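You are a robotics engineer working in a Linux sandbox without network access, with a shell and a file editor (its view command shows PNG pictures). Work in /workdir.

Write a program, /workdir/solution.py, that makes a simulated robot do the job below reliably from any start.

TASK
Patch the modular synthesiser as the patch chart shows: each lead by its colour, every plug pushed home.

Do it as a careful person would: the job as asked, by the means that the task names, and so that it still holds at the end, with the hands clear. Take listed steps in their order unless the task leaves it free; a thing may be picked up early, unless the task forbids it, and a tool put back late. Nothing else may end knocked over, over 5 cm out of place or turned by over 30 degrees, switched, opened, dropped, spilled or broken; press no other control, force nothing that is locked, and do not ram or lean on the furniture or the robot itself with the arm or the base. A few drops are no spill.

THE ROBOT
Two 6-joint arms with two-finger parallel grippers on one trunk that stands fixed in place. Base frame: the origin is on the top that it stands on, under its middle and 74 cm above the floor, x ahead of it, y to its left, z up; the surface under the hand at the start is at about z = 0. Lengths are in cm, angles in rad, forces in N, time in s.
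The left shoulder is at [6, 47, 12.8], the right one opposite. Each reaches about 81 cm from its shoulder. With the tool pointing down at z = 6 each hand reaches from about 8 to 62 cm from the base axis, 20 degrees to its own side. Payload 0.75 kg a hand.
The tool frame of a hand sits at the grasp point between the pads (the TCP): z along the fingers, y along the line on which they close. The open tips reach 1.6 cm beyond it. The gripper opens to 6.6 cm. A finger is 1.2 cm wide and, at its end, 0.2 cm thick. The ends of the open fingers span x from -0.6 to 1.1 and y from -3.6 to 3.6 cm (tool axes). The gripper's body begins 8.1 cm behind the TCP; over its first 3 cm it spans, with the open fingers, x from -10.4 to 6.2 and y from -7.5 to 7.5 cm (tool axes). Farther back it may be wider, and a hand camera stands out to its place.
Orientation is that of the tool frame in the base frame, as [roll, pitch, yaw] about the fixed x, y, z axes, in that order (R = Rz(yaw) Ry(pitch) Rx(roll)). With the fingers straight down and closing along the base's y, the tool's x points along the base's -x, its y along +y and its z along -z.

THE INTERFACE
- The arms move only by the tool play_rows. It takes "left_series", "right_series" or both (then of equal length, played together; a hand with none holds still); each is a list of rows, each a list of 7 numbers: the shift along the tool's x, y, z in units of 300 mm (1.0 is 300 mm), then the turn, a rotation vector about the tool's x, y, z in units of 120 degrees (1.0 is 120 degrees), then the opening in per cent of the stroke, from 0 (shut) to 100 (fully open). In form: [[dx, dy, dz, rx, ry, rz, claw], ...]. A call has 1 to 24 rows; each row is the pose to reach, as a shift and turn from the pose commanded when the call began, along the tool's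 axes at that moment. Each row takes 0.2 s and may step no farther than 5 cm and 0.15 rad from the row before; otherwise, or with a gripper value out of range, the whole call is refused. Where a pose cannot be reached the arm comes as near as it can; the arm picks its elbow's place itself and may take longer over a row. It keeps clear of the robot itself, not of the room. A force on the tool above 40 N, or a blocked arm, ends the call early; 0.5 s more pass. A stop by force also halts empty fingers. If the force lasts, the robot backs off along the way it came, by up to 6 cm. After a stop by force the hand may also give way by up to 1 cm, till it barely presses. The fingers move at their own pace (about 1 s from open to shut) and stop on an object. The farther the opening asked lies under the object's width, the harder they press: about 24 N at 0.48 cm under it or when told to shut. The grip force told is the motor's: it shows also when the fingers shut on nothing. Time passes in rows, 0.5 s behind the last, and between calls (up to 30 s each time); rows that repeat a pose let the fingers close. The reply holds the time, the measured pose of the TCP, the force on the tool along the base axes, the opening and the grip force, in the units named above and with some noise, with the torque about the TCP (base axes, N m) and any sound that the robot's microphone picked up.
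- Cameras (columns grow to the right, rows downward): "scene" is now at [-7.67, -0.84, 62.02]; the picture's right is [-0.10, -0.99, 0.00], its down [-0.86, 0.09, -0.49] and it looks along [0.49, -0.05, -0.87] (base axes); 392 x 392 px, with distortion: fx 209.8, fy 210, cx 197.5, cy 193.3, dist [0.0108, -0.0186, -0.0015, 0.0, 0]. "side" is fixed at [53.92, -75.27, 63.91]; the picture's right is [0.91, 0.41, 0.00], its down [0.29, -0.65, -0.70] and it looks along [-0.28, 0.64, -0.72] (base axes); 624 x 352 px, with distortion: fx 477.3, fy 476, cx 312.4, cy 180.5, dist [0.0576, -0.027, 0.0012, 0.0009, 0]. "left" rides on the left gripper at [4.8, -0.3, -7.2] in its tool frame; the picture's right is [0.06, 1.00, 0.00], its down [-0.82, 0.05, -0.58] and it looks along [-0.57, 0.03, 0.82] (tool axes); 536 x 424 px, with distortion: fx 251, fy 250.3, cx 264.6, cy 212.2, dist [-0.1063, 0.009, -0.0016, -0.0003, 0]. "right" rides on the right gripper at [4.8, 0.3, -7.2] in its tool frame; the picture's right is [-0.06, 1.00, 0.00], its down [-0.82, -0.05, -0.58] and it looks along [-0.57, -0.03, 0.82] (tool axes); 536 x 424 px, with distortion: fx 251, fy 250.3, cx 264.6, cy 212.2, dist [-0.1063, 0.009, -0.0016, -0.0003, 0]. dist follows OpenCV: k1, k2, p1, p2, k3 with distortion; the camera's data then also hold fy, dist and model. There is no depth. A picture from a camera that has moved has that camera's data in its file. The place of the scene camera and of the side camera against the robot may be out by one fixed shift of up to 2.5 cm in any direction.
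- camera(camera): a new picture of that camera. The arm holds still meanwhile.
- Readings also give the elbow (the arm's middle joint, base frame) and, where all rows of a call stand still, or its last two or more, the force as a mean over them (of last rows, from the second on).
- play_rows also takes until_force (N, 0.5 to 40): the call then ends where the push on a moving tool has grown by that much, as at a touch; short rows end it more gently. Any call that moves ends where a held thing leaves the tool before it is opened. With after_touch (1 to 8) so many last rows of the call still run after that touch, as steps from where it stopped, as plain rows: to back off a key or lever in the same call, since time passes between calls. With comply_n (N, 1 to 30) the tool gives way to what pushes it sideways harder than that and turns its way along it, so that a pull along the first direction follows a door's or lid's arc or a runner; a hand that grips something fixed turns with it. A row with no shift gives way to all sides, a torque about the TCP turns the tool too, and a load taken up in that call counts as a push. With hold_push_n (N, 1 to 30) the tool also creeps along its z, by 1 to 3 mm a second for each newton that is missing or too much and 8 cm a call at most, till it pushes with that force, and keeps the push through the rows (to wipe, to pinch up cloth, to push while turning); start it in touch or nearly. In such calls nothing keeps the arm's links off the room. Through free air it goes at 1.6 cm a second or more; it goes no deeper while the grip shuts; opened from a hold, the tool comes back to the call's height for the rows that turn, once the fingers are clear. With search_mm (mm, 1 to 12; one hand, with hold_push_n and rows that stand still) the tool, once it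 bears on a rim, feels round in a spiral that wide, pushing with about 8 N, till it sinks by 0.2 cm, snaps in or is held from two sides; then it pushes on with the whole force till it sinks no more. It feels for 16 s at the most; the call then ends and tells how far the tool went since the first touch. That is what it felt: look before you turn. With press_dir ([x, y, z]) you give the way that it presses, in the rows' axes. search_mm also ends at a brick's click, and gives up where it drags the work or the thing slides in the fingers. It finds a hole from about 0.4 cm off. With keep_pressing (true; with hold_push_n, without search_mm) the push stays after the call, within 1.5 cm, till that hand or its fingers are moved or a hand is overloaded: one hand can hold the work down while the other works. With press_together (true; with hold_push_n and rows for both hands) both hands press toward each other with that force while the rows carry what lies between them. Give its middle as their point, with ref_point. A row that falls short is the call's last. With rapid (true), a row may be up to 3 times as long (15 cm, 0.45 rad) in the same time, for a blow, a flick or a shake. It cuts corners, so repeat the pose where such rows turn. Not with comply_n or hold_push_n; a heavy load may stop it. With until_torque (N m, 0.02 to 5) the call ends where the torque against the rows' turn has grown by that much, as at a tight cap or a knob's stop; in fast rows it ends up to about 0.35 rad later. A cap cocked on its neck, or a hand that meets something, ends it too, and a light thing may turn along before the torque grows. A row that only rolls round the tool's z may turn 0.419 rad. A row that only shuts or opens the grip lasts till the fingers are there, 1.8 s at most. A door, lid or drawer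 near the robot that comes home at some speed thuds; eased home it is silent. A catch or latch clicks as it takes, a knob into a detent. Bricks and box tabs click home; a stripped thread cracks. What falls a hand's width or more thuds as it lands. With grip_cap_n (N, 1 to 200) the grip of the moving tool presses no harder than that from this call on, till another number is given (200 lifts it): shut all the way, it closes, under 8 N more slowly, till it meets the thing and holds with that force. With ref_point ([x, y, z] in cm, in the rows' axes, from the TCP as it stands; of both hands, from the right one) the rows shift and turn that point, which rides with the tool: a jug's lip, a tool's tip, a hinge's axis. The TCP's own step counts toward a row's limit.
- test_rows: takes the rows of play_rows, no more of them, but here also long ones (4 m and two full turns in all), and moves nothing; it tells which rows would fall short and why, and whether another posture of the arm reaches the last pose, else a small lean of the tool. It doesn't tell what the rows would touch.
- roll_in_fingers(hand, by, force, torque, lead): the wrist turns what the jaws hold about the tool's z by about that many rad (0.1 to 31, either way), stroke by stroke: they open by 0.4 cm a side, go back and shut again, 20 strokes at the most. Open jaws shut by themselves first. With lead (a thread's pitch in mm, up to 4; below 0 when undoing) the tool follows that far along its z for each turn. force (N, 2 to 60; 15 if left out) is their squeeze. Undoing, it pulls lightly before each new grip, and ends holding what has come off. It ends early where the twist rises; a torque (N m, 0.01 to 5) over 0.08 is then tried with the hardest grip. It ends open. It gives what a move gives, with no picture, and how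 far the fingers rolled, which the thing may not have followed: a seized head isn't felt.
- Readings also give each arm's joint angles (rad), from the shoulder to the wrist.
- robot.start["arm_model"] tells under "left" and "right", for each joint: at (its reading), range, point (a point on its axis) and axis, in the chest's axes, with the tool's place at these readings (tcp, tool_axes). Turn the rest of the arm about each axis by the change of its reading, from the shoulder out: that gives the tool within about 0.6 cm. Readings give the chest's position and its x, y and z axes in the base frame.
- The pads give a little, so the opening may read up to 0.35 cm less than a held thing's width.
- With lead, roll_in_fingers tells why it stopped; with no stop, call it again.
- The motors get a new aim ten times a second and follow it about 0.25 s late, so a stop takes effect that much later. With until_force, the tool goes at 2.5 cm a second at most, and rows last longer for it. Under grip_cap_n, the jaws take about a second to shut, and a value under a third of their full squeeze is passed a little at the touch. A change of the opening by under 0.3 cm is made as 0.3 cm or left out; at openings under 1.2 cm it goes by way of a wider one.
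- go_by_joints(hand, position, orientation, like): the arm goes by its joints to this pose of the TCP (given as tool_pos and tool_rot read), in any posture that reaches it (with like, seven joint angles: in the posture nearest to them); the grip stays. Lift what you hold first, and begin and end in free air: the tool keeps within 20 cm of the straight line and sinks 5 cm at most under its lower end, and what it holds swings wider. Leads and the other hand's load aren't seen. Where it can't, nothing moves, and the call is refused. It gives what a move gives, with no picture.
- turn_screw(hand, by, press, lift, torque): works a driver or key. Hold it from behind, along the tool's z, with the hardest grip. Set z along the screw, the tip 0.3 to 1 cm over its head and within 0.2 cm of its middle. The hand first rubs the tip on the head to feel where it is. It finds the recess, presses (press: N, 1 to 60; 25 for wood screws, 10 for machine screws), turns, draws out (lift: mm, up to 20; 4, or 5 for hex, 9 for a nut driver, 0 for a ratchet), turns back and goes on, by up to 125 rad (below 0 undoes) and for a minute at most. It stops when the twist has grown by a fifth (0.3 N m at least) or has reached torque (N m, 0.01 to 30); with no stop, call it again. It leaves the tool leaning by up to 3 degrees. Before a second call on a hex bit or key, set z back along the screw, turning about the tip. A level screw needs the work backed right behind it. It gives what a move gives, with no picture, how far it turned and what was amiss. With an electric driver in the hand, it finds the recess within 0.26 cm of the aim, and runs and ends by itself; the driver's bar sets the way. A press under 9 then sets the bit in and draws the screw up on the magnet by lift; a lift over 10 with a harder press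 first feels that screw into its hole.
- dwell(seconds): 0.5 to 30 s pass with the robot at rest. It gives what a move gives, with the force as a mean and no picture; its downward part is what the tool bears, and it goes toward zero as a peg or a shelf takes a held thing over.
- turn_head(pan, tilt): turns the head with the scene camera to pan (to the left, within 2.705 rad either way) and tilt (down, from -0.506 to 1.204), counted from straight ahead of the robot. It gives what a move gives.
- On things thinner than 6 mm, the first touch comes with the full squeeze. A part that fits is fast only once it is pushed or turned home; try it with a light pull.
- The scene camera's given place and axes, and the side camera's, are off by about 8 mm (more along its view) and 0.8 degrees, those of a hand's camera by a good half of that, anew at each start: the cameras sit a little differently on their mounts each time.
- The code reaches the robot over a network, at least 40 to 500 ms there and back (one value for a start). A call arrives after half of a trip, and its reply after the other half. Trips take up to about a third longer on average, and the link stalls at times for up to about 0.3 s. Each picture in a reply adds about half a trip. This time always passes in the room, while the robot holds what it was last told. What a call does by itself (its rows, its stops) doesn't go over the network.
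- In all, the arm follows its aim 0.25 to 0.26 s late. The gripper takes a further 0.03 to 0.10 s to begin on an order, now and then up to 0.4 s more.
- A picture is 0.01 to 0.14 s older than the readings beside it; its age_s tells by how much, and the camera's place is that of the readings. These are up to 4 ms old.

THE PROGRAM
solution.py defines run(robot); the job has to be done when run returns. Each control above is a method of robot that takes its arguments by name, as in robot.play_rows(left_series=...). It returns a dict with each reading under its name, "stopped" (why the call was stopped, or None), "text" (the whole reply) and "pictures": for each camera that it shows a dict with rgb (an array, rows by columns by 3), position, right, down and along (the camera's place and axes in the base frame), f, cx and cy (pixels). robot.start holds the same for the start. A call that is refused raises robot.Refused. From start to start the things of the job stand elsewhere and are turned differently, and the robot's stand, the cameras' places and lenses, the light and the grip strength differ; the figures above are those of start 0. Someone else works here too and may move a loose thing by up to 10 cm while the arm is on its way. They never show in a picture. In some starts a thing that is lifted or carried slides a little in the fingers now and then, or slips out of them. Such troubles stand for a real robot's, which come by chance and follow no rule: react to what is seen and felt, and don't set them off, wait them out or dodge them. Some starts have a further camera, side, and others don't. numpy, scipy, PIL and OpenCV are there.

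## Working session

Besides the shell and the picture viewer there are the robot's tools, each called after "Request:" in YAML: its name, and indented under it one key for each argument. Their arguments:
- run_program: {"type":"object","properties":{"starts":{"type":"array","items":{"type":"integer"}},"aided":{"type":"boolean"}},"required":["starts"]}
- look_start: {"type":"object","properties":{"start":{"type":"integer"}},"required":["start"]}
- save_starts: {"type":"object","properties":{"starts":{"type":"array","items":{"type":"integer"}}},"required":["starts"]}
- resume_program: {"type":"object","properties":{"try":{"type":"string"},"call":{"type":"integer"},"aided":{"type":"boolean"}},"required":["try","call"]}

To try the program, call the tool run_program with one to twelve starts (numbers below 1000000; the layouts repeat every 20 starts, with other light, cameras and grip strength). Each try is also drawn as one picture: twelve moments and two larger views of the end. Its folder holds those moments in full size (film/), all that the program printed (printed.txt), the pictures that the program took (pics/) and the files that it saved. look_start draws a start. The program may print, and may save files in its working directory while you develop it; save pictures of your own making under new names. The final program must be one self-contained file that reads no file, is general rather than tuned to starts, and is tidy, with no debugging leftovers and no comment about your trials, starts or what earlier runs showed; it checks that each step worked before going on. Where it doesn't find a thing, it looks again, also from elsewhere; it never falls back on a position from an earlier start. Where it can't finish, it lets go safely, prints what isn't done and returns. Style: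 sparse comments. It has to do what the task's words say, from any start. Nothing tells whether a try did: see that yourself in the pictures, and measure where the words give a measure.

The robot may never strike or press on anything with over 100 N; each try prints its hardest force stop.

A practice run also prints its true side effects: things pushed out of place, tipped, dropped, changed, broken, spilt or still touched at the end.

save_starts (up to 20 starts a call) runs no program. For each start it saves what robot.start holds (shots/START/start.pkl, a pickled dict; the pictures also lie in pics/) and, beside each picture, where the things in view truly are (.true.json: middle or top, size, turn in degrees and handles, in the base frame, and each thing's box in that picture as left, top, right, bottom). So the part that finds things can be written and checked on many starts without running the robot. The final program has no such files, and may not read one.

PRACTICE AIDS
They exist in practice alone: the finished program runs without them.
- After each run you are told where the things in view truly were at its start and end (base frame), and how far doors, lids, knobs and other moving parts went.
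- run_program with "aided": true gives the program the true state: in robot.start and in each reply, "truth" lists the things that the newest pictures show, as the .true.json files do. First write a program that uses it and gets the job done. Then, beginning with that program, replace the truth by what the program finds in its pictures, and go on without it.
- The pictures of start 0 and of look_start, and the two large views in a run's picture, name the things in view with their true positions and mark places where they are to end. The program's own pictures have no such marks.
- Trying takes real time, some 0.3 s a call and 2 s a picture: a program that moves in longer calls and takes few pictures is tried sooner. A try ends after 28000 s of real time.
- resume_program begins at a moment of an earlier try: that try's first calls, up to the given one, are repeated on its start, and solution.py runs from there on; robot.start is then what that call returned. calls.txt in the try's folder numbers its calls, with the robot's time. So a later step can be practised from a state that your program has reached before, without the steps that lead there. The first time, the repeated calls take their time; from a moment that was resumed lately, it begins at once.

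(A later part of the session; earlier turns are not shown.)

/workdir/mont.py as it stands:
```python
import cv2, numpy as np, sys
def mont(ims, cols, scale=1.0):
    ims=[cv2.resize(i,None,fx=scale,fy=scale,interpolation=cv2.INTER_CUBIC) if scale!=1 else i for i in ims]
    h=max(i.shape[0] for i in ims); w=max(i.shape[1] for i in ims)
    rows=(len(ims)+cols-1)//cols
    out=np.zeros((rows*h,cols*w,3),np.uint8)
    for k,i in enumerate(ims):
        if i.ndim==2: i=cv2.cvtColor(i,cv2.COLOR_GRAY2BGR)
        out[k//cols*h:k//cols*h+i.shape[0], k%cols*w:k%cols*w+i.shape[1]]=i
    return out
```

View /workdir/v/a.png

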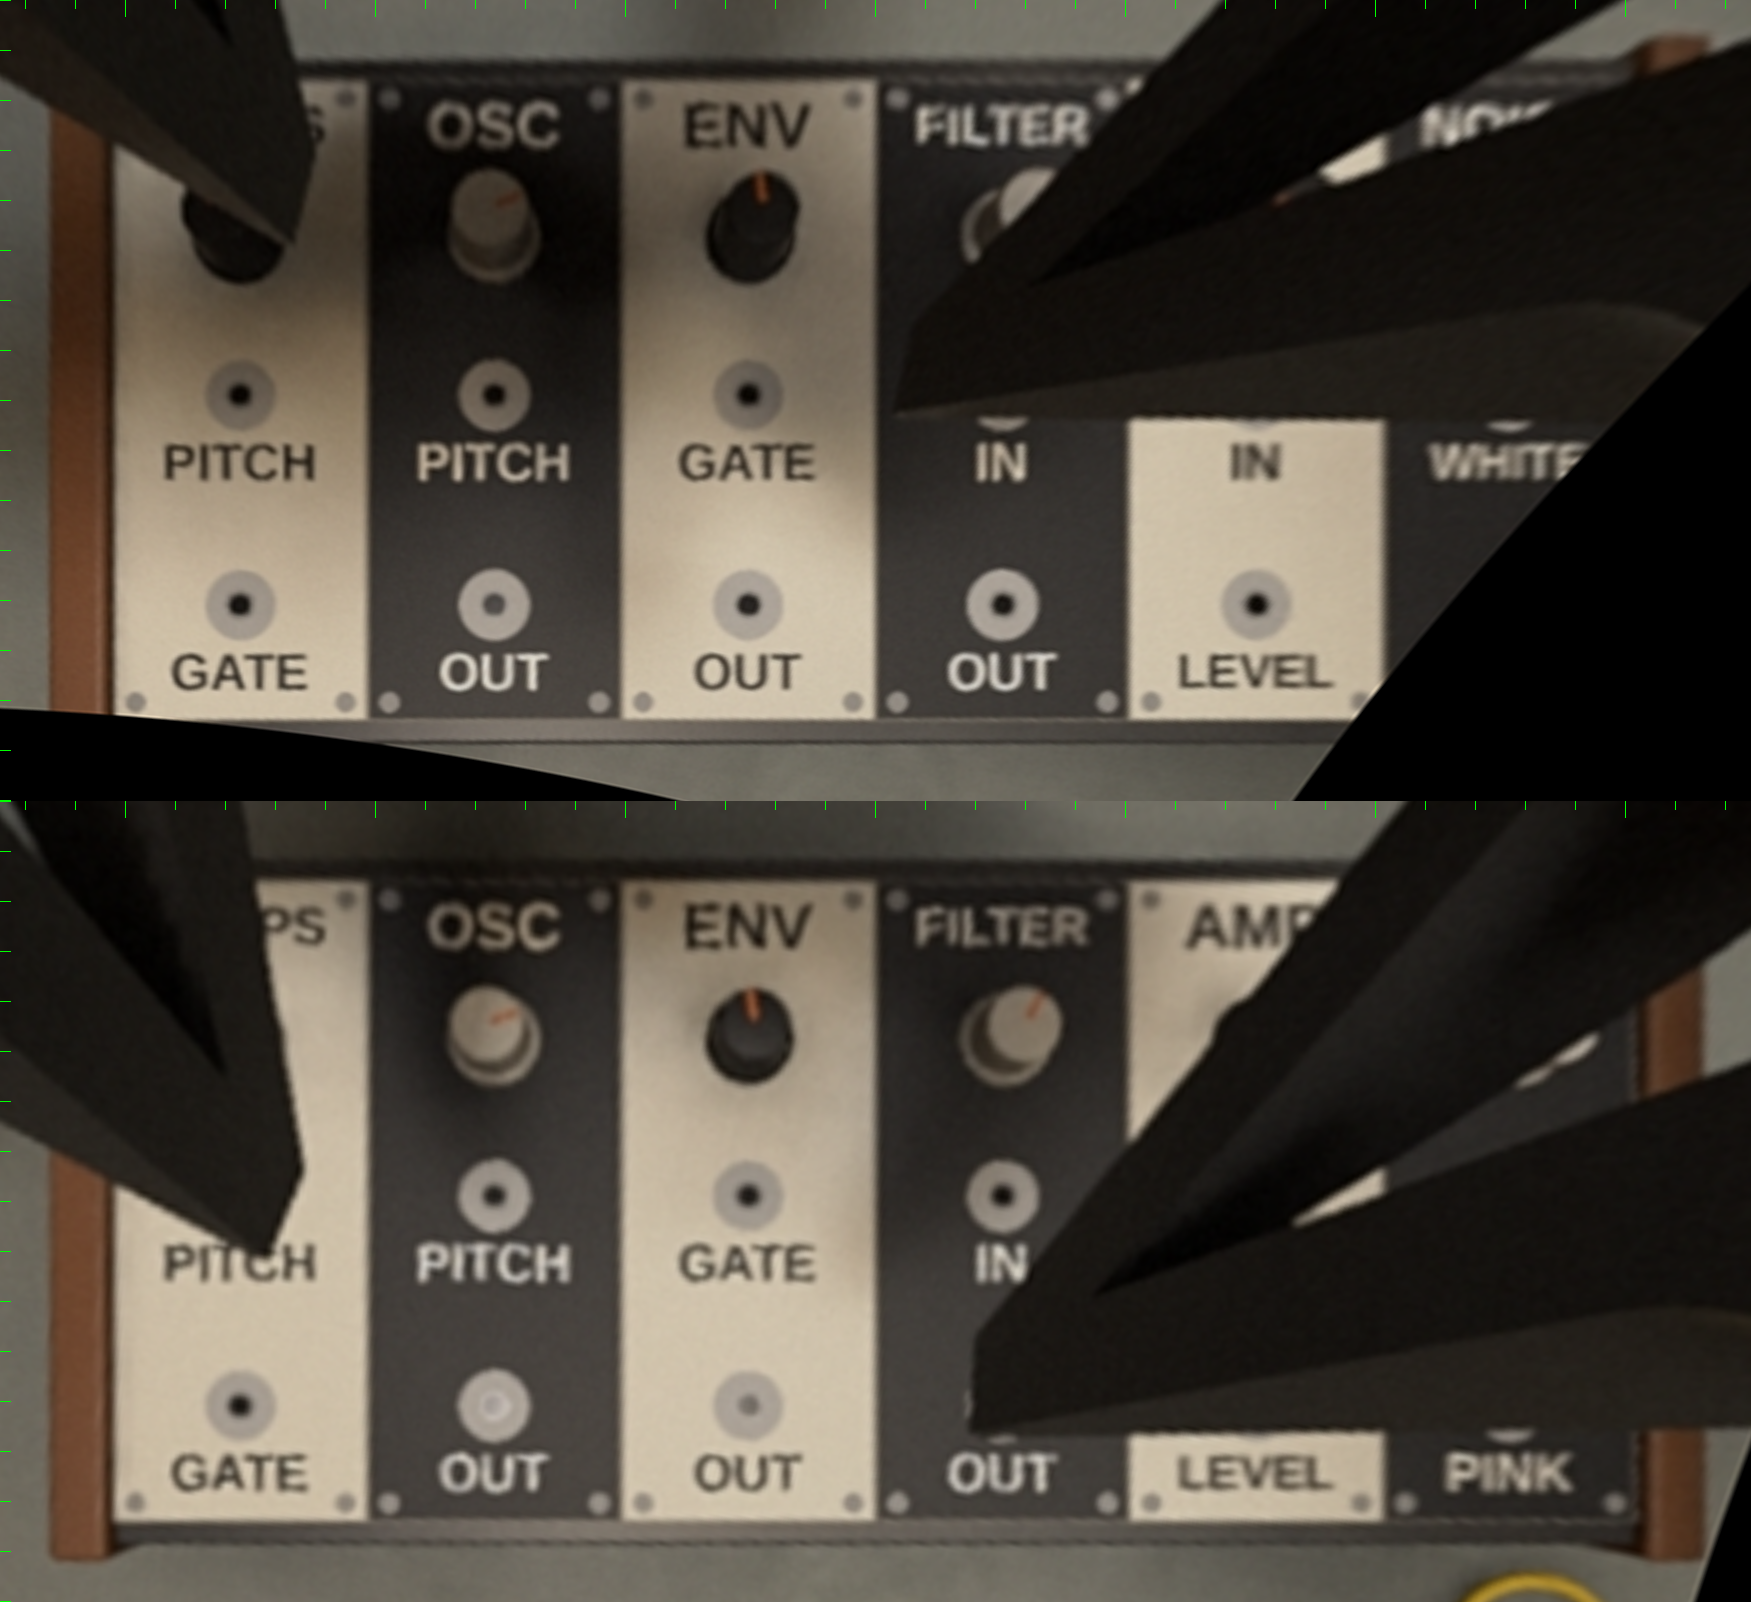

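```bash
cd /workdir; cat > kin.py <<'E'
import numpy as np
from scipy.spatial.transform import Rotation as Rot
def rot(axis,a):
    x,y,z=axis; c,s=np.cos(a),np.sin(a); k=np.array([[0,-z,y],[z,0,-x],[-y,x,0]])
    return np.eye(3)+s*k+(1-c)*k@k
class Chain:
    def __init__(s,start,n):
        m=start['arm_model'][n]; use=[i for i,r in enumerate(m['range']) if r[1]>r[0]]; s.use=use
        o=np.array(start['chest position']); A=np.array(start['chest axes']).T
        s.at=np.array(m['at'])[use]; s.lim=np.array(m['range'])[use]
        s.pt=np.array(m['point'])[use]@A.T+o; s.ax=np.array(m['axis'])[use]@A.T; s.ax/=np.linalg.norm(s.ax,axis=1)[:,None]
        s.p=A@m['tcp']+o; s.R=Rot.from_matrix(A@np.array(m['tool_axes']).T).as_matrix()
    def fk(s,q):
        R=np.eye(3); t=np.zeros(3); P=[];X=[]
        for i in range(6):
            P.append(R@s.pt[i]+t); X.append(R@s.ax[i])
            r=rot(s.ax[i],q[i]-s.at[i]); t=t+R@(s.pt[i]-r@s.pt[i]); R=R@r
        p=R@s.p+t; P=np.array(P); X=np.array(X)
        return p,R@s.R,np.r_[np.cross(X,p-P).T,X.T]
    def ik(s,p,R,q):
        q=np.array(q,float)
        for i in range(60):
            a,B,J=s.fk(q); e=np.r_[p-a,20*Rot.from_matrix(R@B.T).as_rotvec()]
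            if np.linalg.norm(e)<1e-4: return q
            J=J.copy(); J[3:]*=20
            d=np.linalg.solve(J.T@J+0.05*np.eye(6),J.T@e); q=np.clip(q+d*min(1,.4/np.abs(d).max()),s.lim[:,0],s.lim[:,1])
        return None
E
python3 -c "
from kin import *; import pickle
np.set_printoptions(precision=4,suppress=True,linewidth=200)
st=pickle.load(open('shots/0/start.pkl','rb')); L=pickle.load(open('runs/002_start0/log.pkl','rb'))
c=Chain(st,'left'); D=np.diag([-1,1,-1.])
p=np.array([27,0,14.]); ds=[[0,0,0]]+[[.1,0,0]]*6+[[-.1,0,0]]*6+[[0,.1,0]]*6+[[0,-.1,0]]*6
M=[o for o in L if 't' in o]
for o,d in zip(M[1:],ds):
    p=p+d; q=np.array(o['left_joint angles'])[c.use]; a,B,J=c.fk(q)
    Rm=Rot.from_euler('xyz',o['left_tool_rot']).as_matrix()
    qm=c.ik(np.array(o['left_tool_pos']),Rm,q); qc=c.ik(p,D,q)
    print(qc,qm-qc,(a-o['left_tool_pos']).round(2),o['left_force'],o['left_moment'])
for o in M[26:]:
    q=np.array(o['left_joint angles'])[c.use]; a,B,J=c.fk(q);print(q,(a-o['left_tool_pos']).round(2))
for s in range(20):
    st=pickle.load(open(f'shots/{s}/start.pkl','rb')); m=st['arm_model']; print(s,st['chest position'],m['left']['point'][1],m['right']['point'][1],st['pictures']['scene']['position'],st['head pan, tilt'],st['pictures']['left']['f'],st['pictures']['left']['rgb'].shape,st['pictures']['scene']['f'],st['left_tool_pos'],st['left_width'])
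"
```

```text
[1.1505 0.584  1.0056 0.0007 1.5523 1.1497] [-0.0074 -0.0141  0.0152 -0.0018  0.0076 -0.011 ] [-0.01  0.08  0.02] [-4.6, 9.6, -2.1] [0.08, 0.07, -0.01]
[1.1487 0.5858 1.0024 0.0007 1.5537 1.1479] [-0.0055 -0.0097  0.0077 -0.0046  0.005  -0.007 ] [-0.02  0.02 -0.02] [-4.6, 11.3, -2.4] [-0.2, -0.01, 0.03]
[1.1469 0.5877 0.9992 0.0007 1.555  1.1461] [-0.0042 -0.0085  0.0087 -0.0037  0.0032 -0.0057] [-0.03  0.03 -0.03] [-4.4, 11.1, -2.8] [-0.13, 0.01, 0.0]
[1.1452 0.5896 0.9959 0.0007 1.5564 1.1444] [-0.0022 -0.0072  0.0053 -0.0046  0.0048 -0.0037] [-0.02 -0.01  0.05] [-5.6, 10.9, -3.2] [-0.17, -0.03, -0.02]
[1.1434 0.5915 0.9927 0.0007 1.5577 1.1426] [-0.0005 -0.009   0.0099 -0.0046  0.0021 -0.002 ] [-0.02 -0.02 -0.01] [-4.8, 9.5, -2.1] [-0.1, 0.04, 0.0]
[1.1416 0.5934 0.9894 0.0007 1.5591 1.1408] [ 0.0015 -0.0022 -0.0023 -0.0046  0.0074 -0.    ] [-0.03  0.04 -0.02] [-5.2, 11.1, -3.6] [-0.15, -0.02, -0.03]
[1.1399 0.5953 0.9861 0.0007 1.5605 1.1391] [ 0.0031 -0.0039  0.0007 -0.0046  0.0061  0.0015] [-0.04  0.04 -0.02] [-4.7, 8.6, -1.6] [-0.18, -0.02, 0.02]
[1.1416 0.5934 0.9894 0.0007 1.5591 1.1408] [ 0.0013  0.0001 -0.0058 -0.0046  0.0087 -0.0002] [-0.03  0.02  0.01] [-3.5, 7.7, -1.9] [-0.12, -0.02, 0.01]
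[1.1434 0.5915 0.9927 0.0007 1.5577 1.1426] [-0.0004  0.0024 -0.0092 -0.0046  0.0097 -0.0019] [-0.03  0.03  0.03] [0.7, -1.0, 2.0] [0.06, 0.09, -0.02]
[1.1452 0.5896 0.9959 0.0007 1.5564 1.1444] [-0.002   0.0052 -0.0136 -0.0046  0.0113 -0.0015] [-0.02  0.02  0.04] [0.5, -0.8, 1.7] [0.12, 0.13, 0.0]
[1.1469 0.5877 0.9992 0.0007 1.555  1.1461] [-0.003   0.0077 -0.018  -0.0042  0.0123 -0.0025] [-0.07  0.    0.04] [1.7, -4.0, 3.8] [0.15, 0.14, -0.03]
[1.1487 0.5858 1.0024 0.0007 1.5537 1.1479] [-0.0017  0.0099 -0.0167 -0.0054  0.0138 -0.0021] [-0.06  0.04  0.01] [2.5, -5.4, 1.9] [0.13, 0.11, -0.04]
[1.1505 0.584  1.0056 0.0007 1.5523 1.1497] [-0.002   0.0117 -0.0195 -0.0054  0.0148 -0.0024] [-0.03  0.05 -0.08] [2.1, -3.3, 2.6] [0.15, 0.14, 0.0]
[1.1497 0.5799 1.0126 0.0007 1.5494 1.1489] [-0.0003  0.0154 -0.0211 -0.0053  0.0127 -0.0006] [ 0.06  0.06 -0.03] [3.4, -7.2, 3.9] [0.09, 0.13, 0.01]
[1.1489 0.5758 1.0196 0.0007 1.5465 1.1481] [ 0.0001  0.0186 -0.0195 -0.0056  0.0134  0.0006] [ 0.05  0.02 -0.03] [3.6, -9.0, 1.7] [0.15, 0.13, -0.04]
[1.1481 0.5718 1.0265 0.0007 1.5436 1.1473] [ 0.0009  0.024  -0.0188 -0.0053  0.0139  0.0004] [ 0.04  0.04 -0.06] [4.7, -11.4, 1.7] [0.15, 0.11, -0.03]
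[1.1473 0.5677 1.0334 0.0007 1.5408 1.1465] [ 0.0019  0.0265 -0.0109 -0.0055  0.0089  0.0015] [ 0.05  0.05 -0.01] [6.1, -13.2, 1.1] [0.11, 0.09, 0.01]
[1.1465 0.5637 1.0402 0.0007 1.538  1.1457] [ 0.0028  0.0256 -0.0083 -0.0055  0.0071  0.0024] [ 0.05  0.05 -0.07] [7.7, -14.1, 2.0] [0.15, 0.1, -0.02]
[1.1457 0.5598 1.0469 0.0007 1.5352 1.1448] [ 0.0035  0.0292 -0.0146 -0.0055  0.01    0.0031] [0.05 0.04 0.03] [4.5, -9.2, -0.2] [0.02, 0.01, -0.02]
[1.1465 0.5637 1.0402 0.0007 1.538  1.1457] [ 0.0027  0.0251 -0.0085 -0.0055  0.0078  0.0023] [0.05 0.04 0.01] [4.2, -8.4, -0.2] [-0.02, 0.03, -0.06]
[1.1473 0.5677 1.0334 0.0007 1.5408 1.1465] [ 0.0019  0.0207 -0.0016 -0.0055  0.0053  0.0014] [ 0.05  0.03 -0.01] [0.9, -1.0, -3.4] [-0.17, -0.07, 0.01]
[1.1481 0.5718 1.0265 0.0007 1.5436 1.1473] [ 0.0007  0.0164 -0.0047 -0.0044  0.0078  0.0004] [0.04 0.06 0.02] [-2.1, 4.0, -3.8] [-0.18, -0.04, -0.02]
[1.1489 0.5758 1.0196 0.0007 1.5465 1.1481] [ 0.0003  0.0111 -0.0036 -0.0056  0.0049  0.0001] [ 0.04  0.08 -0.01] [-2.9, 6.9, -3.6] [-0.18, -0.03, 0.0]
[1.1497 0.5799 1.0126 0.0007 1.5494 1.1489] [ 0.0001  0.0074  0.0023 -0.0056  0.0027 -0.0002] [-0.04  0.05 -0.02] [-1.4, 4.3, -2.0] [-0.11, -0.03, -0.06]
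[1.1505 0.584  1.0056 0.0007 1.5523 1.1497] [ 0.0015  0.0027  0.0047 -0.0061  0.0014  0.0023] [-0.03  0.03  0.01] [-3.5, 8.1, -3.4] [-0.17, -0.05, -0.01]
[1.012 0.855 0.428 0.408 2.054 1.173] [-0.03  0.02  0.02]
[1.011 0.99  0.208 0.454 2.128 1.236] [-0.02  0.04 -0.01]
[1.011 0.988 0.213 0.45  2.136 1.232] [ 0.03  0.03 -0.07]
[ 1.23   0.216  1.634 -0.169  1.255  1.279] [ 0.05  0.04 -0.04]
[ 1.131  0.044  2.306 -0.257  0.646  1.304] [-0.06  0.02 -0.02]
0 [-0.01, 0.02, 12.79] [6.0, 47.0, 0.0] [6.0, -47.0, 0.0] [-7.67 -0.84 62.02] [-0.101, 1.054] 251.0 (424, 536, 3) 209.8 [32.33, 14.05, 23.05] 6.6
1 [-0.01, 0.0, 12.79] [6.0, 47.0, 0.0] [6.0, -47.0, 0.0] [-6.16 -0.69 63.55] [-0.07, 0.887] 251.0 (424, 536, 3) 201.1 [32.63, 13.29, 23.06] 6.6
2 [0.01, -0.0, 12.81] [6.0, 47.0, 0.0] [6.0, -47.0, 0.0] [-7.48 -0.66 62.18] [-0.077, 1.035] 251.0 (424, 536, 3) 199.7 [32.36, 13.96, 23.05] 6.61
3 [0.0, 0.01, 12.8] [6.0, 47.0, 0.0] [6.0, -47.0, 0.0] [-6.56 -2.09 63.32] [-0.218, 0.909] 251.0 (424, 536, 3) 189.6 [33.11, 12.13, 23.03] 6.61
4 [0.02, 0.0, 12.79] [6.0, 47.0, 0.0] [6.0, -47.0, 0.0] [-6.94 -1.22 62.74] [-0.134, 0.972] 251.0 (424, 536, 3) 212.8 [33.15, 12.03, 23.03] 6.61
5 [0.01, 0.01, 12.8] [6.0, 47.0, 0.0] [6.0, -47.0, 0.0] [-6.95 -0.59 62.68] [-0.065, 0.979] 251.0 (424, 536, 3) 218.2 [31.83, 15.11, 23.03] 6.6
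6 [0.0, 0.01, 12.79] [6.0, 47.0, 0.0] [6.0, -47.0, 0.0] [-6.23 -0.74 63.48] [-0.075, 0.894] 251.0 (424, 536, 3) 194.5 [32.06, 14.68, 23.08] 6.61
7 [-0.01, 0.01, 12.8] [6.0, 47.0, 0.0] [6.0, -47.0, 0.0] [-6.79  0.25 62.82] [0.028, 0.963] 251.0 (424, 536, 3) 191.0 [31.38, 16.14, 23.08] 6.6
8 [0.0, -0.02, 12.8] [6.0, 47.0, 0.0] [6.0, -47.0, 0.0] [-7.52  0.31 62.12] [0.038, 1.042] 251.0 (424, 536, 3) 201.2 [32.58, 13.47, 23.04] 6.61
9 [-0.0, -0.01, 12.82] [6.0, 47.0, 0.0] [6.0, -47.0, 0.0] [-6.2  -0.2  63.48] [-0.021, 0.894] 251.0 (424, 536, 3) 195.6 [33.23, 11.68, 23.02] 6.6
10 [0.01, 0.0, 12.79] [6.0, 47.0, 0.0] [6.0, -47.0, 0.0] [-6.54  0.21 63.09] [0.023, 0.935] 251.0 (424, 536, 3) 197.9 [37.16, 24.54, 23.09] 6.6
11 [0.02, 0.0, 12.79] [6.0, 47.0, 0.0] [6.0, -47.0, 0.0] [-6.01 -0.12 63.71] [-0.012, 0.871] 251.0 (424, 536, 3) 202.6 [30.91, 16.95, 23.06] 6.59
12 [0.0, -0.01, 12.8] [6.0, 47.0, 0.0] [6.0, -47.0, 0.0] [-7.33 -0.21 62.3 ] [-0.024, 1.023] 251.0 (424, 536, 3) 199.9 [32.14, 14.53, 23.06] 6.6
13 [0.01, 0.01, 12.8] [6.0, 47.0, 0.0] [6.0, -47.0, 0.0] [-6.73  0.11 62.88] [0.012, 0.956] 251.0 (424, 536, 3) 208.5 [27.14, 9.76, 28.26] 6.6
14 [0.01, -0.01, 12.78] [6.0, 47.0, 0.0] [6.0, -47.0, 0.0] [-6.28  0.03 63.39] [0.003, 0.904] 251.0 (424, 536, 3) 208.5 [29.15, 20.0, 27.16] 6.6
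15 [-0.02, -0.0, 12.79] [6.0, 47.0, 0.0] [6.0, -47.0, 0.0] [-7.68 -0.79 62.01] [-0.094, 1.056] 251.0 (424, 536, 3) 196.4 [32.21, 14.43, 23.04] 6.59
16 [0.01, -0.01, 12.8] [6.0, 47.0, 0.0] [6.0, -47.0, 0.0] [-6.22 -1.34 63.55] [-0.136, 0.887] 251.0 (424, 536, 3) 188.1 [33.01, 12.42, 26.27] 6.6
17 [0.0, -0.0, 12.8] [6.0, 47.0, 0.0] [6.0, -47.0, 0.0] [-6.86 -0.18 62.75] [-0.019, 0.97] 251.0 (424, 536, 3) 188.0 [27.15, 9.65, 28.22] 6.6
18 [-0.01, 0.01, 12.78] [6.0, 47.0, 0.0] [6.0, -47.0, 0.0] [-7.14  1.28 62.55] [0.145, 0.993] 251.0 (424, 536, 3) 205.9 [36.08, 27.78, 23.16] 6.59
19 [0.02, 0.02, 12.8] [6.0, 47.0, 0.0] [6.0, -47.0, 0.0] [-6.6   0.21 63.02] [0.021, 0.942] 251.0 (424, 536, 3) 190.7 [27.27, 9.42, 27.95] 6.6
```

```bash
cd /workdir; cat > lib0.py <<'E'
import numpy as np, pickle, time, cv2
from scipy.spatial.transform import Rotation as Rot
np.set_printoptions(precision=3,suppress=True,linewidth=200)
UP=np.array([0,0,1.])
def rot(axis,a):
    x,y,z=axis; c,s=np.cos(a),np.sin(a); k=np.array([[0,-z,y],[z,0,-x],[-y,x,0]])
    return np.eye(3)+s*k+(1-c)*k@k
def logr(R): return Rot.from_matrix(R).as_rotvec()
def expr(w): return Rot.from_rotvec(w).as_matrix()
def hd(a): return np.array([np.cos(np.radians(a)),np.sin(np.radians(a)),0])
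def tool(head,tilt):
    """camera side toward head; fingers lean by tilt toward it"""
    h=hd(head); t=np.radians(tilt); z=-np.cos(t)*UP+np.sin(t)*h; x=np.cos(t)*h+np.sin(t)*UP
    return np.c_[x,np.cross(z,x),z]
class Chain:
    def __init__(s,start,n):
        m=start['arm_model'][n]; use=[i for i,r in enumerate(m['range']) if r[1]>r[0]]; s.use=use
        o=np.array(start['chest position']); A=np.array(start['chest axes']).T
        s.at=np.array(m['at'])[use]; s.lim=np.array(m['range'])[use]
        s.pt=np.array(m['point'])[use]@A.T+o; s.ax=np.array(m['axis'])[use]@A.T; s.ax/=np.linalg.norm(s.ax,axis=1)[:,None]
        s.p=A@m['tcp']+o; s.R=Rot.from_matrix(A@np.array(m['tool_axes']).T).as_matrix()
    def fk(s,q):
        R=np.eye(3); t=np.zeros(3); P=[];X=[]
        for i in range(6):
            P.append(R@s.pt[i]+t); X.append(R@s.ax[i])
            r=rot(s.ax[i],q[i]-s.at[i]); t=t+R@(s.pt[i]-r@s.pt[i]); R=R@r
        p=R@s.p+t; P=np.array(P); X=np.array(X)
        return p,R@s.R,np.r_[np.cross(X,p-P).T,X.T]
    def ik(s,p,R,q):
        q=np.array(q,float)
        for i in range(60):
            a,B,J=s.fk(q); e=np.r_[p-a,20*logr(R@B.T)]
            if np.linalg.norm(e)<1e-4: return q
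            J=J.copy(); J[3:]*=20
            d=np.linalg.solve(J.T@J+0.05*np.eye(6),J.T@e); q=np.clip(q+d*min(1,.4/np.abs(d).max()),s.lim[:,0],s.lim[:,1])
        return None
LOG=[]
class Arm:
    def __init__(s,robot,n,st=None):
        s.r=robot; s.n=n; s.c=Chain(st or robot.start,n); s.read(robot.start); s.p,s.R=s.mp,s.mR; s.g=100
    def read(s,o):
        n=s.n; s.mp=np.array(o[n+'_tool_pos'],float); s.mR=Rot.from_euler('xyz',o[n+'_tool_rot']).as_matrix()
        s.q=np.array(o[n+'_joint angles'])[s.c.use]; q=s.c.ik(s.mp,s.mR,s.q)
        if q is not None: s.q=q
        s.F=np.array(o[n+'_force']); s.M=np.array(o[n+'_moment']); s.w=o[n+'_width']
    def play(s,poses,g=None,quiet=False,**kw):
        g=s.g if g is None else g
        while poses:
            part,poses=poses[:20],poses[20:]
            rows=[[float(x) for x in np.r_[s.R.T@(p-s.p)/30,logr(s.R.T@R)/np.radians(120),g]] for p,R in part]
            o=s.r.play_rows(**{s.n+'_series':rows},**kw); s.read(o); s.p,s.R=part[-1]; s.g=g
            extra=[l for l in o['text'].split('\n') if not l.startswith(('left_','right_','chest','head','t:','left joints','right joints'))]
            if o['stopped'] or 'out of reach' in o['text']: s.p,s.R=s.mp,s.mR; poses=[]
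            LOG.append(dict(n=s.n,p=s.p,R=s.R,o=o))
        if not quiet: print(o['t'],s.n,'at',s.mp,'err',s.mp-part[-1][0],np.degrees(logr(s.mR@part[-1][1].T)).round(1),'F',s.F,'w',s.w,o[s.n+'_finger_force'],extra)
        return o
    def line(s,p,R,step):
        w=logr(s.R.T@R); n=int(max(1,np.ceil(np.linalg.norm(p-s.p)/step),np.ceil(np.linalg.norm(w)/0.14)))
        return [(s.p+(p-s.p)*k/n,s.R@expr(w*k/n)) for k in range(1,n+1)]
    def go(s,p,R=None,g=None,step=4,hold=0,**kw):
        p=np.array(p,float); R=s.R if R is None else R; poses=s.line(p,R,step); q=s.q
        for a,B in poses:
            q=s.c.ik(a,B,q)
            if q is None: raise RuntimeError(f'no reach {a}')
        return s.play(poses+[poses[-1]]*hold,g,**kw)
    def sync(s,p,R):
        o=s.r.go_by_joints(hand=s.n,position=[float(x) for x in p],orientation=[float(x) for x in Rot.from_matrix(R).as_euler('xyz')])
        s.read(o); s.p,s.R=np.array(p,float),R; print('sync',s.mp-s.p,np.degrees(logr(s.mR@R.T)),s.F)
def cam(robot,c):
    o=robot.camera(camera=c); LOG.append(dict(cam=c,o=o)); return o['pictures'][c]
def camR(p): return Rot.from_matrix(np.c_[p['right'],p['down'],p['along']]).as_matrix()
def proj(p,X,R=None,t=None):
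    R=camR(p) if R is None else R; t=p['position'] if t is None else t
    Xc=(np.asarray(X,float).reshape(-1,3)-t)@R
    x=Xc[:,0]/Xc[:,2]; y=Xc[:,1]/Xc[:,2]; r2=x*x+y*y; k1,k2,p1,p2,k3=p['dist']
    f=1+k1*r2+k2*r2*r2+k3*r2**3
    return np.c_[(x*f+2*p1*x*y+p2*(r2+2*x*x))*p['f']+p['cx'],(y*f+p1*(r2+2*y*y)+2*p2*x*y)*p['fy']+p['cy']]
def topview(p,c,z,s=20,w=8):
    U,V=np.meshgrid(np.arange(-w*s,w*s+1)/s,np.arange(-w*s,w*s+1)/s)
    m=proj(p,np.stack([c[0]+U,c[1]+V,z+0*U],-1)).reshape(U.shape+(2,)).astype('f4')
    return cv2.remap(p['rgb'],m[...,0],m[...,1],cv2.INTER_LINEAR)
HUE=dict(red=2,yellow=22,green=65,blue=108,purple=140)
def plugs(p,c,col,z=.5):
    im=topview(p,c,z); h=cv2.cvtColor(im,cv2.COLOR_RGB2HSV).astype(int)
    m=((np.abs((h[...,0]-HUE[col]+90)%180-90)<9)&(h[...,1]>150)&(h[...,2]>25)).astype('u1')
    m=cv2.morphologyEx(m,cv2.MORPH_OPEN,cv2.getStructuringElement(cv2.MORPH_ELLIPSE,(15,15)))
    n,l=cv2.connectedComponents(m); out=[]
    for k in range(1,n):
        y,x=np.nonzero(l==k)
        if len(x)<500: continue
        P=np.c_[x,y]/20-8+np.array(c[:2]); u=np.linalg.svd(P-P.mean(0),full_matrices=False)[2][0]
        if u[0]>0: u=-u
        out.append((P.mean(0),np.degrees(np.arctan2(u[1],u[0])),np.ptp(P@u),len(x)/400))
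    print(out); return out
E
cat > exp.py <<'E'
def run(robot):
  try:
    L,R=Arm(robot,'left'),Arm(robot,'right')
    L.sync([24,14,16],tool(160,-45))
    q0=L.c.ik(L.p,L.R,L.q)
    for d in [1,2,3,4,5,4,3,2,1,0,-1,-2,-3,-4,-5,-5,-5,-5,-4,-3,-2,-1,0,1,2,3,0,0]:
        q=q0+d*np.array([.003,.008,-.008,.006,.006,.006]); p,B,J=L.c.fk(q); L.play([(p,B)],quiet=True); print(d,(L.q-q0)*1000,(L.q-q)*1000,J.T@np.r_[L.F/100,L.M])
    R.go([15,-8,18],tool(240,-55))
    L.go([22,19,10],tool(200,20),g=40)
    tgt=np.array([22.6,19.])
    pl=min(plugs(cam(robot,'left'),tgt,'red'),key=lambda a:a[0][1]); 
    L.go(np.r_[pl[0],4],tool(pl[1],40),hold=2)
    pl=min(plugs(cam(robot,'left'),tgt,'red'),key=lambda a:a[0][1]); cam(robot,'right')
    L.go(np.r_[pl[0]-hd(pl[1])[:2]*1.5,4],tool(pl[1],40),hold=2); cam(robot,'left')
    L.go(L.p-[0,0,5],step=.4,until_force=6); cam(robot,'left'); cam(robot,'right')
    L.go(L.p,g=0,hold=2); cam(robot,'left')
    L.go(L.p+[0,0,6],step=1,hold=2); cam(robot,'left'); cam(robot,'right')
    L.go([24,12,18],tool(180,-50),step=2,hold=4); cam(robot,'left'); cam(robot,'right')
    L.go([24,12,32],step=2,hold=8); cam(robot,'right'); cam(robot,'scene'); cam(robot,'side')
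  finally:
    pickle.dump(LOG,open('log.pkl','wb'))
E
cat lib0.py exp.py > solution.py
```

```text
(no output)
```

Request:
run_program:
  starts: [0]
  aided: true

```text
start 0: the program ran to its end; ended at 47 s after 52 calls; force stops 0; side effects: synth red lead b is still touched; picture: runs/003_start0/film.png
truly, at the start (base frame, cm): red synth lead middle [29.1, 23.5, 0.2]; red plug middle [21.3, 22.4, 0.5], turned 112.0 degrees; red plug middle [22.6, 19.0, 0.5], turned 112.0 degrees; yellow synth lead middle [21.3, -23.7, 0.2]; yellow plug middle [13.4, -23.0, 0.5], turned 98.0 degrees; yellow plug middle [13.9, -26.6, 0.5], turned 98.0 degrees; blue synth lead middle [48.4, 27.7, 0.2]; blue plug middle [41.3, 31.3, 0.5], turned 77.0 degrees; blue plug middle [40.5, 27.8, 0.5], turned 76.0 degrees; green synth lead middle [47.9, -41.6, 0.2]; green plug middle [42.3, -36.0, 0.5], turned 58.0 degrees; green plug middle [40.4, -39.1, 0.5], turned 58.0 degrees; purple synth lead middle [49.4, 23.9, 0.4]; purple plug middle [41.4, 23.4, 0.5], turned 105.0 degrees; purple plug middle [42.5, 20.3, 0.5], turned 104.0 degrees; modular synthesiser middle [30.2, -3.7, 3.1], turned -77.0 degrees
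truly, at the end (base frame, cm): red synth lead middle [28.6, 16.0, 27.1]; red plug middle [27.6, 15.7, 15.0], turned 47.0 degrees; red plug middle [26.0, 12.6, 29.2], turned 88.0 degrees; yellow synth lead middle [21.3, -23.7, 0.2]; yellow plug middle [13.4, -23.0, 0.5], turned 98.0 degrees; yellow plug middle [13.9, -26.6, 0.5], turned 98.0 degrees; blue synth lead middle [48.4, 27.7, 0.2]; blue plug middle [41.3, 31.3, 0.5], turned 77.0 degrees; blue plug middle [40.5, 27.8, 0.5], turned 76.0 degrees; green synth lead middle [47.9, -41.6, 0.2]; green plug middle [42.3, -36.0, 0.5], turned 58.0 degrees; green plug middle [40.4, -39.1, 0.5], turned 58.0 degrees; purple synth lead middle [49.4, 23.9, 0.4]; purple plug middle [41.4, 23.4, 0.5], turned 105.0 degrees; purple plug middle [42.5, 20.3, 0.5], turned 104.0 degrees; modular synthesiser middle [30.2, -3.7, 3.1], turned -77.0 degrees
02 ]
-2 [ -9.437 -11.268  28.434 -12.308 -15.416 -14.189] [-3.437  4.732 12.434 -0.308 -3.416 -2.189] [-0.984  0.166  2.046  0.327  0.991 -0.034]
-1 [-4.15  -4.185 22.64  -5.155 -7.639 -6.538] [-1.15   3.815 14.64   0.845 -1.639 -0.538] [-0.756  0.338  1.915  0.316  0.813 -0.064]
0 [-3.577  6.612 11.942  3.972 -3.534 -4.117] [-3.577  6.612 11.942  3.972 -3.534 -4.117] [-0.482  0.2    1.856  0.355  0.79  -0.069]
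1 [ 2.593 13.939  5.527 10.109  2.943  6.997] [-0.407  5.939 13.527  4.109 -3.057  0.997] [-0.708  0.235  1.92   0.373  0.868 -0.032]
2 [ 4.839 16.908  2.701 16.534  5.608 11.149] [-1.161  0.908 18.701  4.534 -6.392 -0.851] [-0.366  0.65   2.119  0.537  0.821 -0.002]
3 [12.022 25.423 -3.563 15.487 13.814 28.49 ] [ 3.022  1.423 20.437 -2.513 -4.186 10.49 ] [-0.836 -0.009  1.965  0.546  0.999  0.1  ]
0 [ 0.424 17.502 -0.393 13.876  2.905 -7.742] [ 0.424 17.502 -0.393 13.876  2.905 -7.742] [ 0.84   0.466 -1.753 -0.232 -1.11   0.045]
0 [ 1.168 17.944  0.857  7.698  3.636 -2.954] [ 1.168 17.944  0.857  7.698  3.636 -2.954] [ 0.466  0.174 -1.794 -0.348 -1.093  0.05 ]
27.2 right at [15.2  -8.13 18.1 ] err [ 0.2  -0.13  0.1 ] [ 0.1 -0.1 -0.9] F [-0.9  3.8  2.1] w 6.6 0.0 []
29.8 left at [21.84 19.15  9.53] err [-0.16  0.15 -0.47] [ 0.6 -0.1 -0.2] F [-3.4  3.4 -0.5] w 2.6 0.1 []
[(array([23.009, 17.626]), np.float64(-157.83374583240118), np.float64(3.304777903040275), 2.8625), (array([20.952, 20.688]), np.float64(-161.4868836269092), np.float64(1.9289012928374376), 1.415)]
31.5 left at [22.62 17.99  3.63] err [-0.389  0.364 -0.37 ] [ 0.6  0.3 -0. ] F [-5.9  3.7  0.9] w 2.6 0.1 []
[(array([23.502, 18.34 ]), np.float64(-157.13996241170554), np.float64(2.160922947023657), 1.7925)]
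32.9 left at [24.27 19.24  3.71] err [-0.614  0.317 -0.29 ] [0.6 0.4 0.3] F [-5.1  3.7  0.2] w 2.6 0.1 []
35.4 left at [24.62 19.11  1.13] err [-0.264  0.187  2.13 ] [ 0.1  0.4 -0.3] F [ 0.2 -1.   1.7] w 2.57 0.1 ["stopped in row 9 (left hand): the force on the tool changed by as much as was asked; the commanded pose now lies on the row's line, as far along as the tool got"]
37.0 left at [24.61 19.14  1.14] err [-0.01  0.03  0.01] [0.6 0.2 0.3] F [-1.4  0.6  0.6] w 0.84 24.1 []
39.2 left at [24.49 19.23  6.55] err [-0.13  0.12 -0.58] [1.1 1.2 0.4] F [ 0.1 -0.3 -5.3] w 0.84 24.4 []
43.3 left at [24.09 11.95 18.26] err [ 0.09 -0.05  0.26] [0.  0.1 0.5] F [0.3 0.9 0.9] w 0.84 23.7 []
47.1 left at [23.99 11.63 31.32] err [-0.01 -0.37 -0.68] [1.6 0.1 0.5] F [ 0.6  0.1 -4.3] w 0.84 23.9 []
```

```bash
cd /workdir; r=$(ls -d runs/* | tail -1); cat $r/printed.txt | cut -c1-260; ls $r/pics | grep png
```

```text
sync [ 0.09  0.1  -0.8 ] [1.211 0.617 0.533] [ 1.2 -7.4 -0.3]
1 [ 0.354 20.365  0.65   4.086  2.623 14.445] [-2.646 12.365  8.65  -1.914 -3.377  8.445] [ 0.376  0.261 -0.859 -0.085 -0.582  0.044]
2 [ 0.393 20.198  0.02  14.855  2.924 12.247] [-5.607  4.198 16.02   2.855 -9.076  0.247] [-0.61   0.435  1.662  0.289  0.644 -0.051]
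3 [  8.009  30.386 -11.945  17.513  18.365  17.193] [-0.991  6.386 12.055 -0.487  0.365 -0.807] [-0.806  0.215  1.952  0.333  0.984 -0.044]
4 [  8.868  35.991 -21.157  33.707  26.349  14.37 ] [-3.132  3.991 10.843  9.707  2.349 -9.63 ] [-0.729  0.136  1.715  0.263  0.847 -0.059]
5 [ 11.5    42.761 -27.347  38.571  29.77   26.871] [-3.5    2.761 12.653  8.571 -0.23  -3.129] [-0.494 -0.366  0.92   0.232  0.712  0.032]
4 [ 12.2    42.921 -27.227  35.804  28.724  16.778] [ 0.2   10.921  4.773 11.804  4.724 -7.222] [0.038 0.21  0.517 0.216 0.274 0.031]
3 [ 13.57   42.438 -22.168  22.893  23.586  17.554] [ 4.57  18.438  1.832  4.893  5.586 -0.446] [ 0.957  0.229 -2.053 -0.352 -1.172  0.003]
2 [  8.809  37.298 -19.475  17.755  20.405  10.017] [ 2.809 21.298 -3.475  5.755  8.405 -1.983] [ 0.979  0.395 -1.99  -0.277 -1.221  0.053]
1 [  3.203  26.157 -10.407  16.336  10.228   7.037] [ 0.203 18.157 -2.407 10.336  4.228  1.037] [ 1.11   0.588 -1.664 -0.171 -1.199  0.033]
0 [ 0.548 17.633  2.292  6.999  0.506 -2.278] [ 0.548 17.633  2.292  6.999  0.506 -2.278] [ 0.891 -0.023 -2.243 -0.399 -1.125  0.033]
-1 [ 0.147 13.127  7.197  0.19  -0.932 -2.957] [ 3.147 21.127 -0.803  6.19   5.068  3.043] [ 1.145  0.358 -1.805 -0.157 -1.153  0.063]
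-2 [ -4.098   5.277  14.627  -9.185  -6.479 -15.076] [ 1.902 21.277 -1.373  2.815  5.521 -3.076] [ 1.133  0.486 -1.697 -0.284 -1.158 -0.024]
-3 [ -8.268  -4.49   24.777  -9.129 -19.83  -15.006] [ 0.732 19.51   0.777  8.871 -1.83   2.994] [ 0.75   0.546 -1.221 -0.062 -0.839  0.072]
-4 [ -9.586 -15.053  36.236 -21.72  -23.963 -15.532] [ 2.414 16.947  4.236  2.28   0.037  8.468] [ 1.101  0.214 -2.222 -0.298 -1.279  0.066]
-5 [-12.141 -18.616  39.448 -25.826 -27.61  -24.613] [ 2.859 21.384 -0.552  4.174  2.39   5.387] [ 0.576  0.524 -1.635 -0.289 -1.129  0.049]
-5 [-11.317 -19.928  41.172 -28.805 -26.749 -23.179] [ 3.683 20.072  1.172  1.195  3.251  6.821] [ 0.871  0.488 -1.632 -0.255 -1.247  0.019]
-5 [-11.509 -20.38   42.765 -29.581 -27.565 -22.111] [ 3.491 19.62   2.765  0.419  2.435  7.889] [ 0.781  0.464 -1.476 -0.205 -1.165  0.022]
-5 [-11.928 -20.639  43.035 -29.595 -27.871 -22.39 ] [ 3.072 19.361  3.035  0.405  2.129  7.61 ] [ 0.568  0.31  -1.43  -0.222 -1.055  0.086]
-4 [-11.783 -20.451  42.421 -26.438 -27.468 -19.765] [ 0.217 11.549 10.421 -2.438 -3.468  4.235] [-0.273  0.205 -0.08  -0.083 -0.08   0.016]
-3 [ -9.279 -19.878  40.152 -21.089 -20.068 -14.169] [-0.279  4.122 16.152 -3.089 -2.068  3.831] [-0.741  0.411  2.1    0.454  0.833 -0.02 ]
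-2 [ -9.437 -11.268  28.434 -12.308 -15.416 -14.189] [-3.437  4.732 12.434 -0.308 -3.416 -2.189] [-0.984  0.166  2.046  0.327  0.991 -0.034]
-1 [-4.15  -4.185 22.64  -5.155 -7.639 -6.538] [-1.15   3.815 14.64   0.845 -1.639 -0.538] [-0.756  0.338  1.915  0.316  0.813 -0.064]
0 [-3.577  6.612 11.942  3.972 -3.534 -4.117] [-3.577  6.612 11.942  3.972 -3.534 -4.117] [-0.482  0.2    1.856  0.355  0.79  -0.069]
1 [ 2.593 13.939  5.527 10.109  2.943  6.997] [-0.407  5.939 13.527  4.109 -3.057  0.997] [-0.708  0.235  1.92   0.373  0.868 -0.032]
2 [ 4.839 16.908  2.701 16.534  5.608 11.149] [-1.161  0.908 18.701  4.534 -6.392 -0.851] [-0.366  0.65   2.119  0.537  0.821 -0.002]
3 [12.022 25.423 -3.563 15.487 13.814 28.49 ] [ 3.022  1.423 20.437 -2.513 -4.186 10.49 ] [-0.836 -0.009  1.965  0.546  0.999  0.1  ]
0 [ 0.424 17.502 -0.393 13.876  2.905 -7.742] [ 0.424 17.502 -0.393 13.876  2.905 -7.742] [ 0.84   0.466 -1.753 -0.232 -1.11   0.045]
0 [ 1.168 17.944  0.857  7.698  3.636 -2.954] [ 1.168 17.944  0.857  7.698  3.636 -2.954] [ 0.466  0.174 -1.794 -0.348 -1.093  0.05 ]
27.2 right at [15.2  -8.13 18.1 ] err [ 0.2  -0.13  0.1 ] [ 0.1 -0.1 -0.9] F [-0.9  3.8  2.1] w 6.6 0.0 []
29.8 left at [21.84 19.15  9.53] err [-0.16  0.15 -0.47] [ 0.6 -0.1 -0.2] F [-3.4  3.4 -0.5] w 2.6 0.1 []
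[(array([23.009, 17.626]), np.float64(-157.83374583240118), np.float64(3.304777903040275), 2.8625), (array([20.952, 20.688]), np.float64(-161.4868836269092), np.float64(1.9289012928374376), 1.415)]
31.5 left at [22.62 17.99  3.63] err [-0.389  0.364 -0.37 ] [ 0.6  0.3 -0. ] F [-5.9  3.7  0.9] w 2.6 0.1 []
[(array([23.502, 18.34 ]), np.float64(-157.13996241170554), np.float64(2.160922947023657), 1.7925)]
32.9 left at [24.27 19.24  3.71] err [-0.614  0.317 -0.29 ] [0.6 0.4 0.3] F [-5.1  3.7  0.2] w 2.6 0.1 []
35.4 left at [24.62 19.11  1.13] err [-0.264  0.187  2.13 ] [ 0.1  0.4 -0.3] F [ 0.2 -1.   1.7] w 2.57 0.1 ["stopped in row 9 (left hand): the force on the tool changed by as much as was asked; the commanded pose now lies on the row's line, as far along as the
37.0 left at [24.61 19.14  1.14] err [-0.01  0.03  0.01] [0.6 0.2 0.3] F [-1.4  0.6  0.6] w 0.84 24.1 []
39.2 left at [24.49 19.23  6.55] err [-0.13  0.12 -0.58] [1.1 1.2 0.4] F [ 0.1 -0.3 -5.3] w 0.84 24.4 []
43.3 left at [24.09 11.95 18.26] err [ 0.09 -0.05  0.26] [0.  0.1 0.5] F [0.3 0.9 0.9] w 0.84 23.7 []
47.1 left at [23.99 11.63 31.32] err [-0.01 -0.37 -0.68] [1.6 0.1 0.5] F [ 0.6  0.1 -4.3] w 0.84 23.9 []
000_left.png
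000_right.png
000_scene.png
000_side.png
037_left.png
039_left.png
040_right.png
042_left.png
045_left.png
046_right.png
048_left.png
050_left.png
051_right.png
054_left.png
055_right.png
057_right.png
058_scene.png
059_side.png
```

```bash
cd /workdir; cat > show.py <<'E'
import sys,glob
from mont import *
r=sys.argv[1]; r=sorted(glob.glob('runs/*'))[-1] if r=='last' else glob.glob(f'runs/{r}*')[0]
cols=int(sys.argv[2]); sc=float(sys.argv[3])
fs=[]
for a in sys.argv[4:]:
    if '-' in a:
        lo,hi=map(int,a.split('-')); fs+=[f for f in sorted(glob.glob(f'{r}/pics/*.png')) if lo<=int(f.split('/')[-1].split('_')[0])<=hi]
    else: fs+=glob.glob(f'{r}/pics/{int(a):03d}_*.png')
ims=[]
for f in fs:
    i=cv2.imread(f); i=(255*(i/255.)**0.75).astype('uint8'); cv2.putText(i,f.split('/')[-1][:-4],(4,16),0,0.55,(0,255,255),1); ims.append(i)
cv2.imwrite('v/a.png',mont(ims,cols,sc))
E
python3 show.py last 3 1.0 39 45 46 48 50 51 54 55 57 
```

```text
(no output)
```

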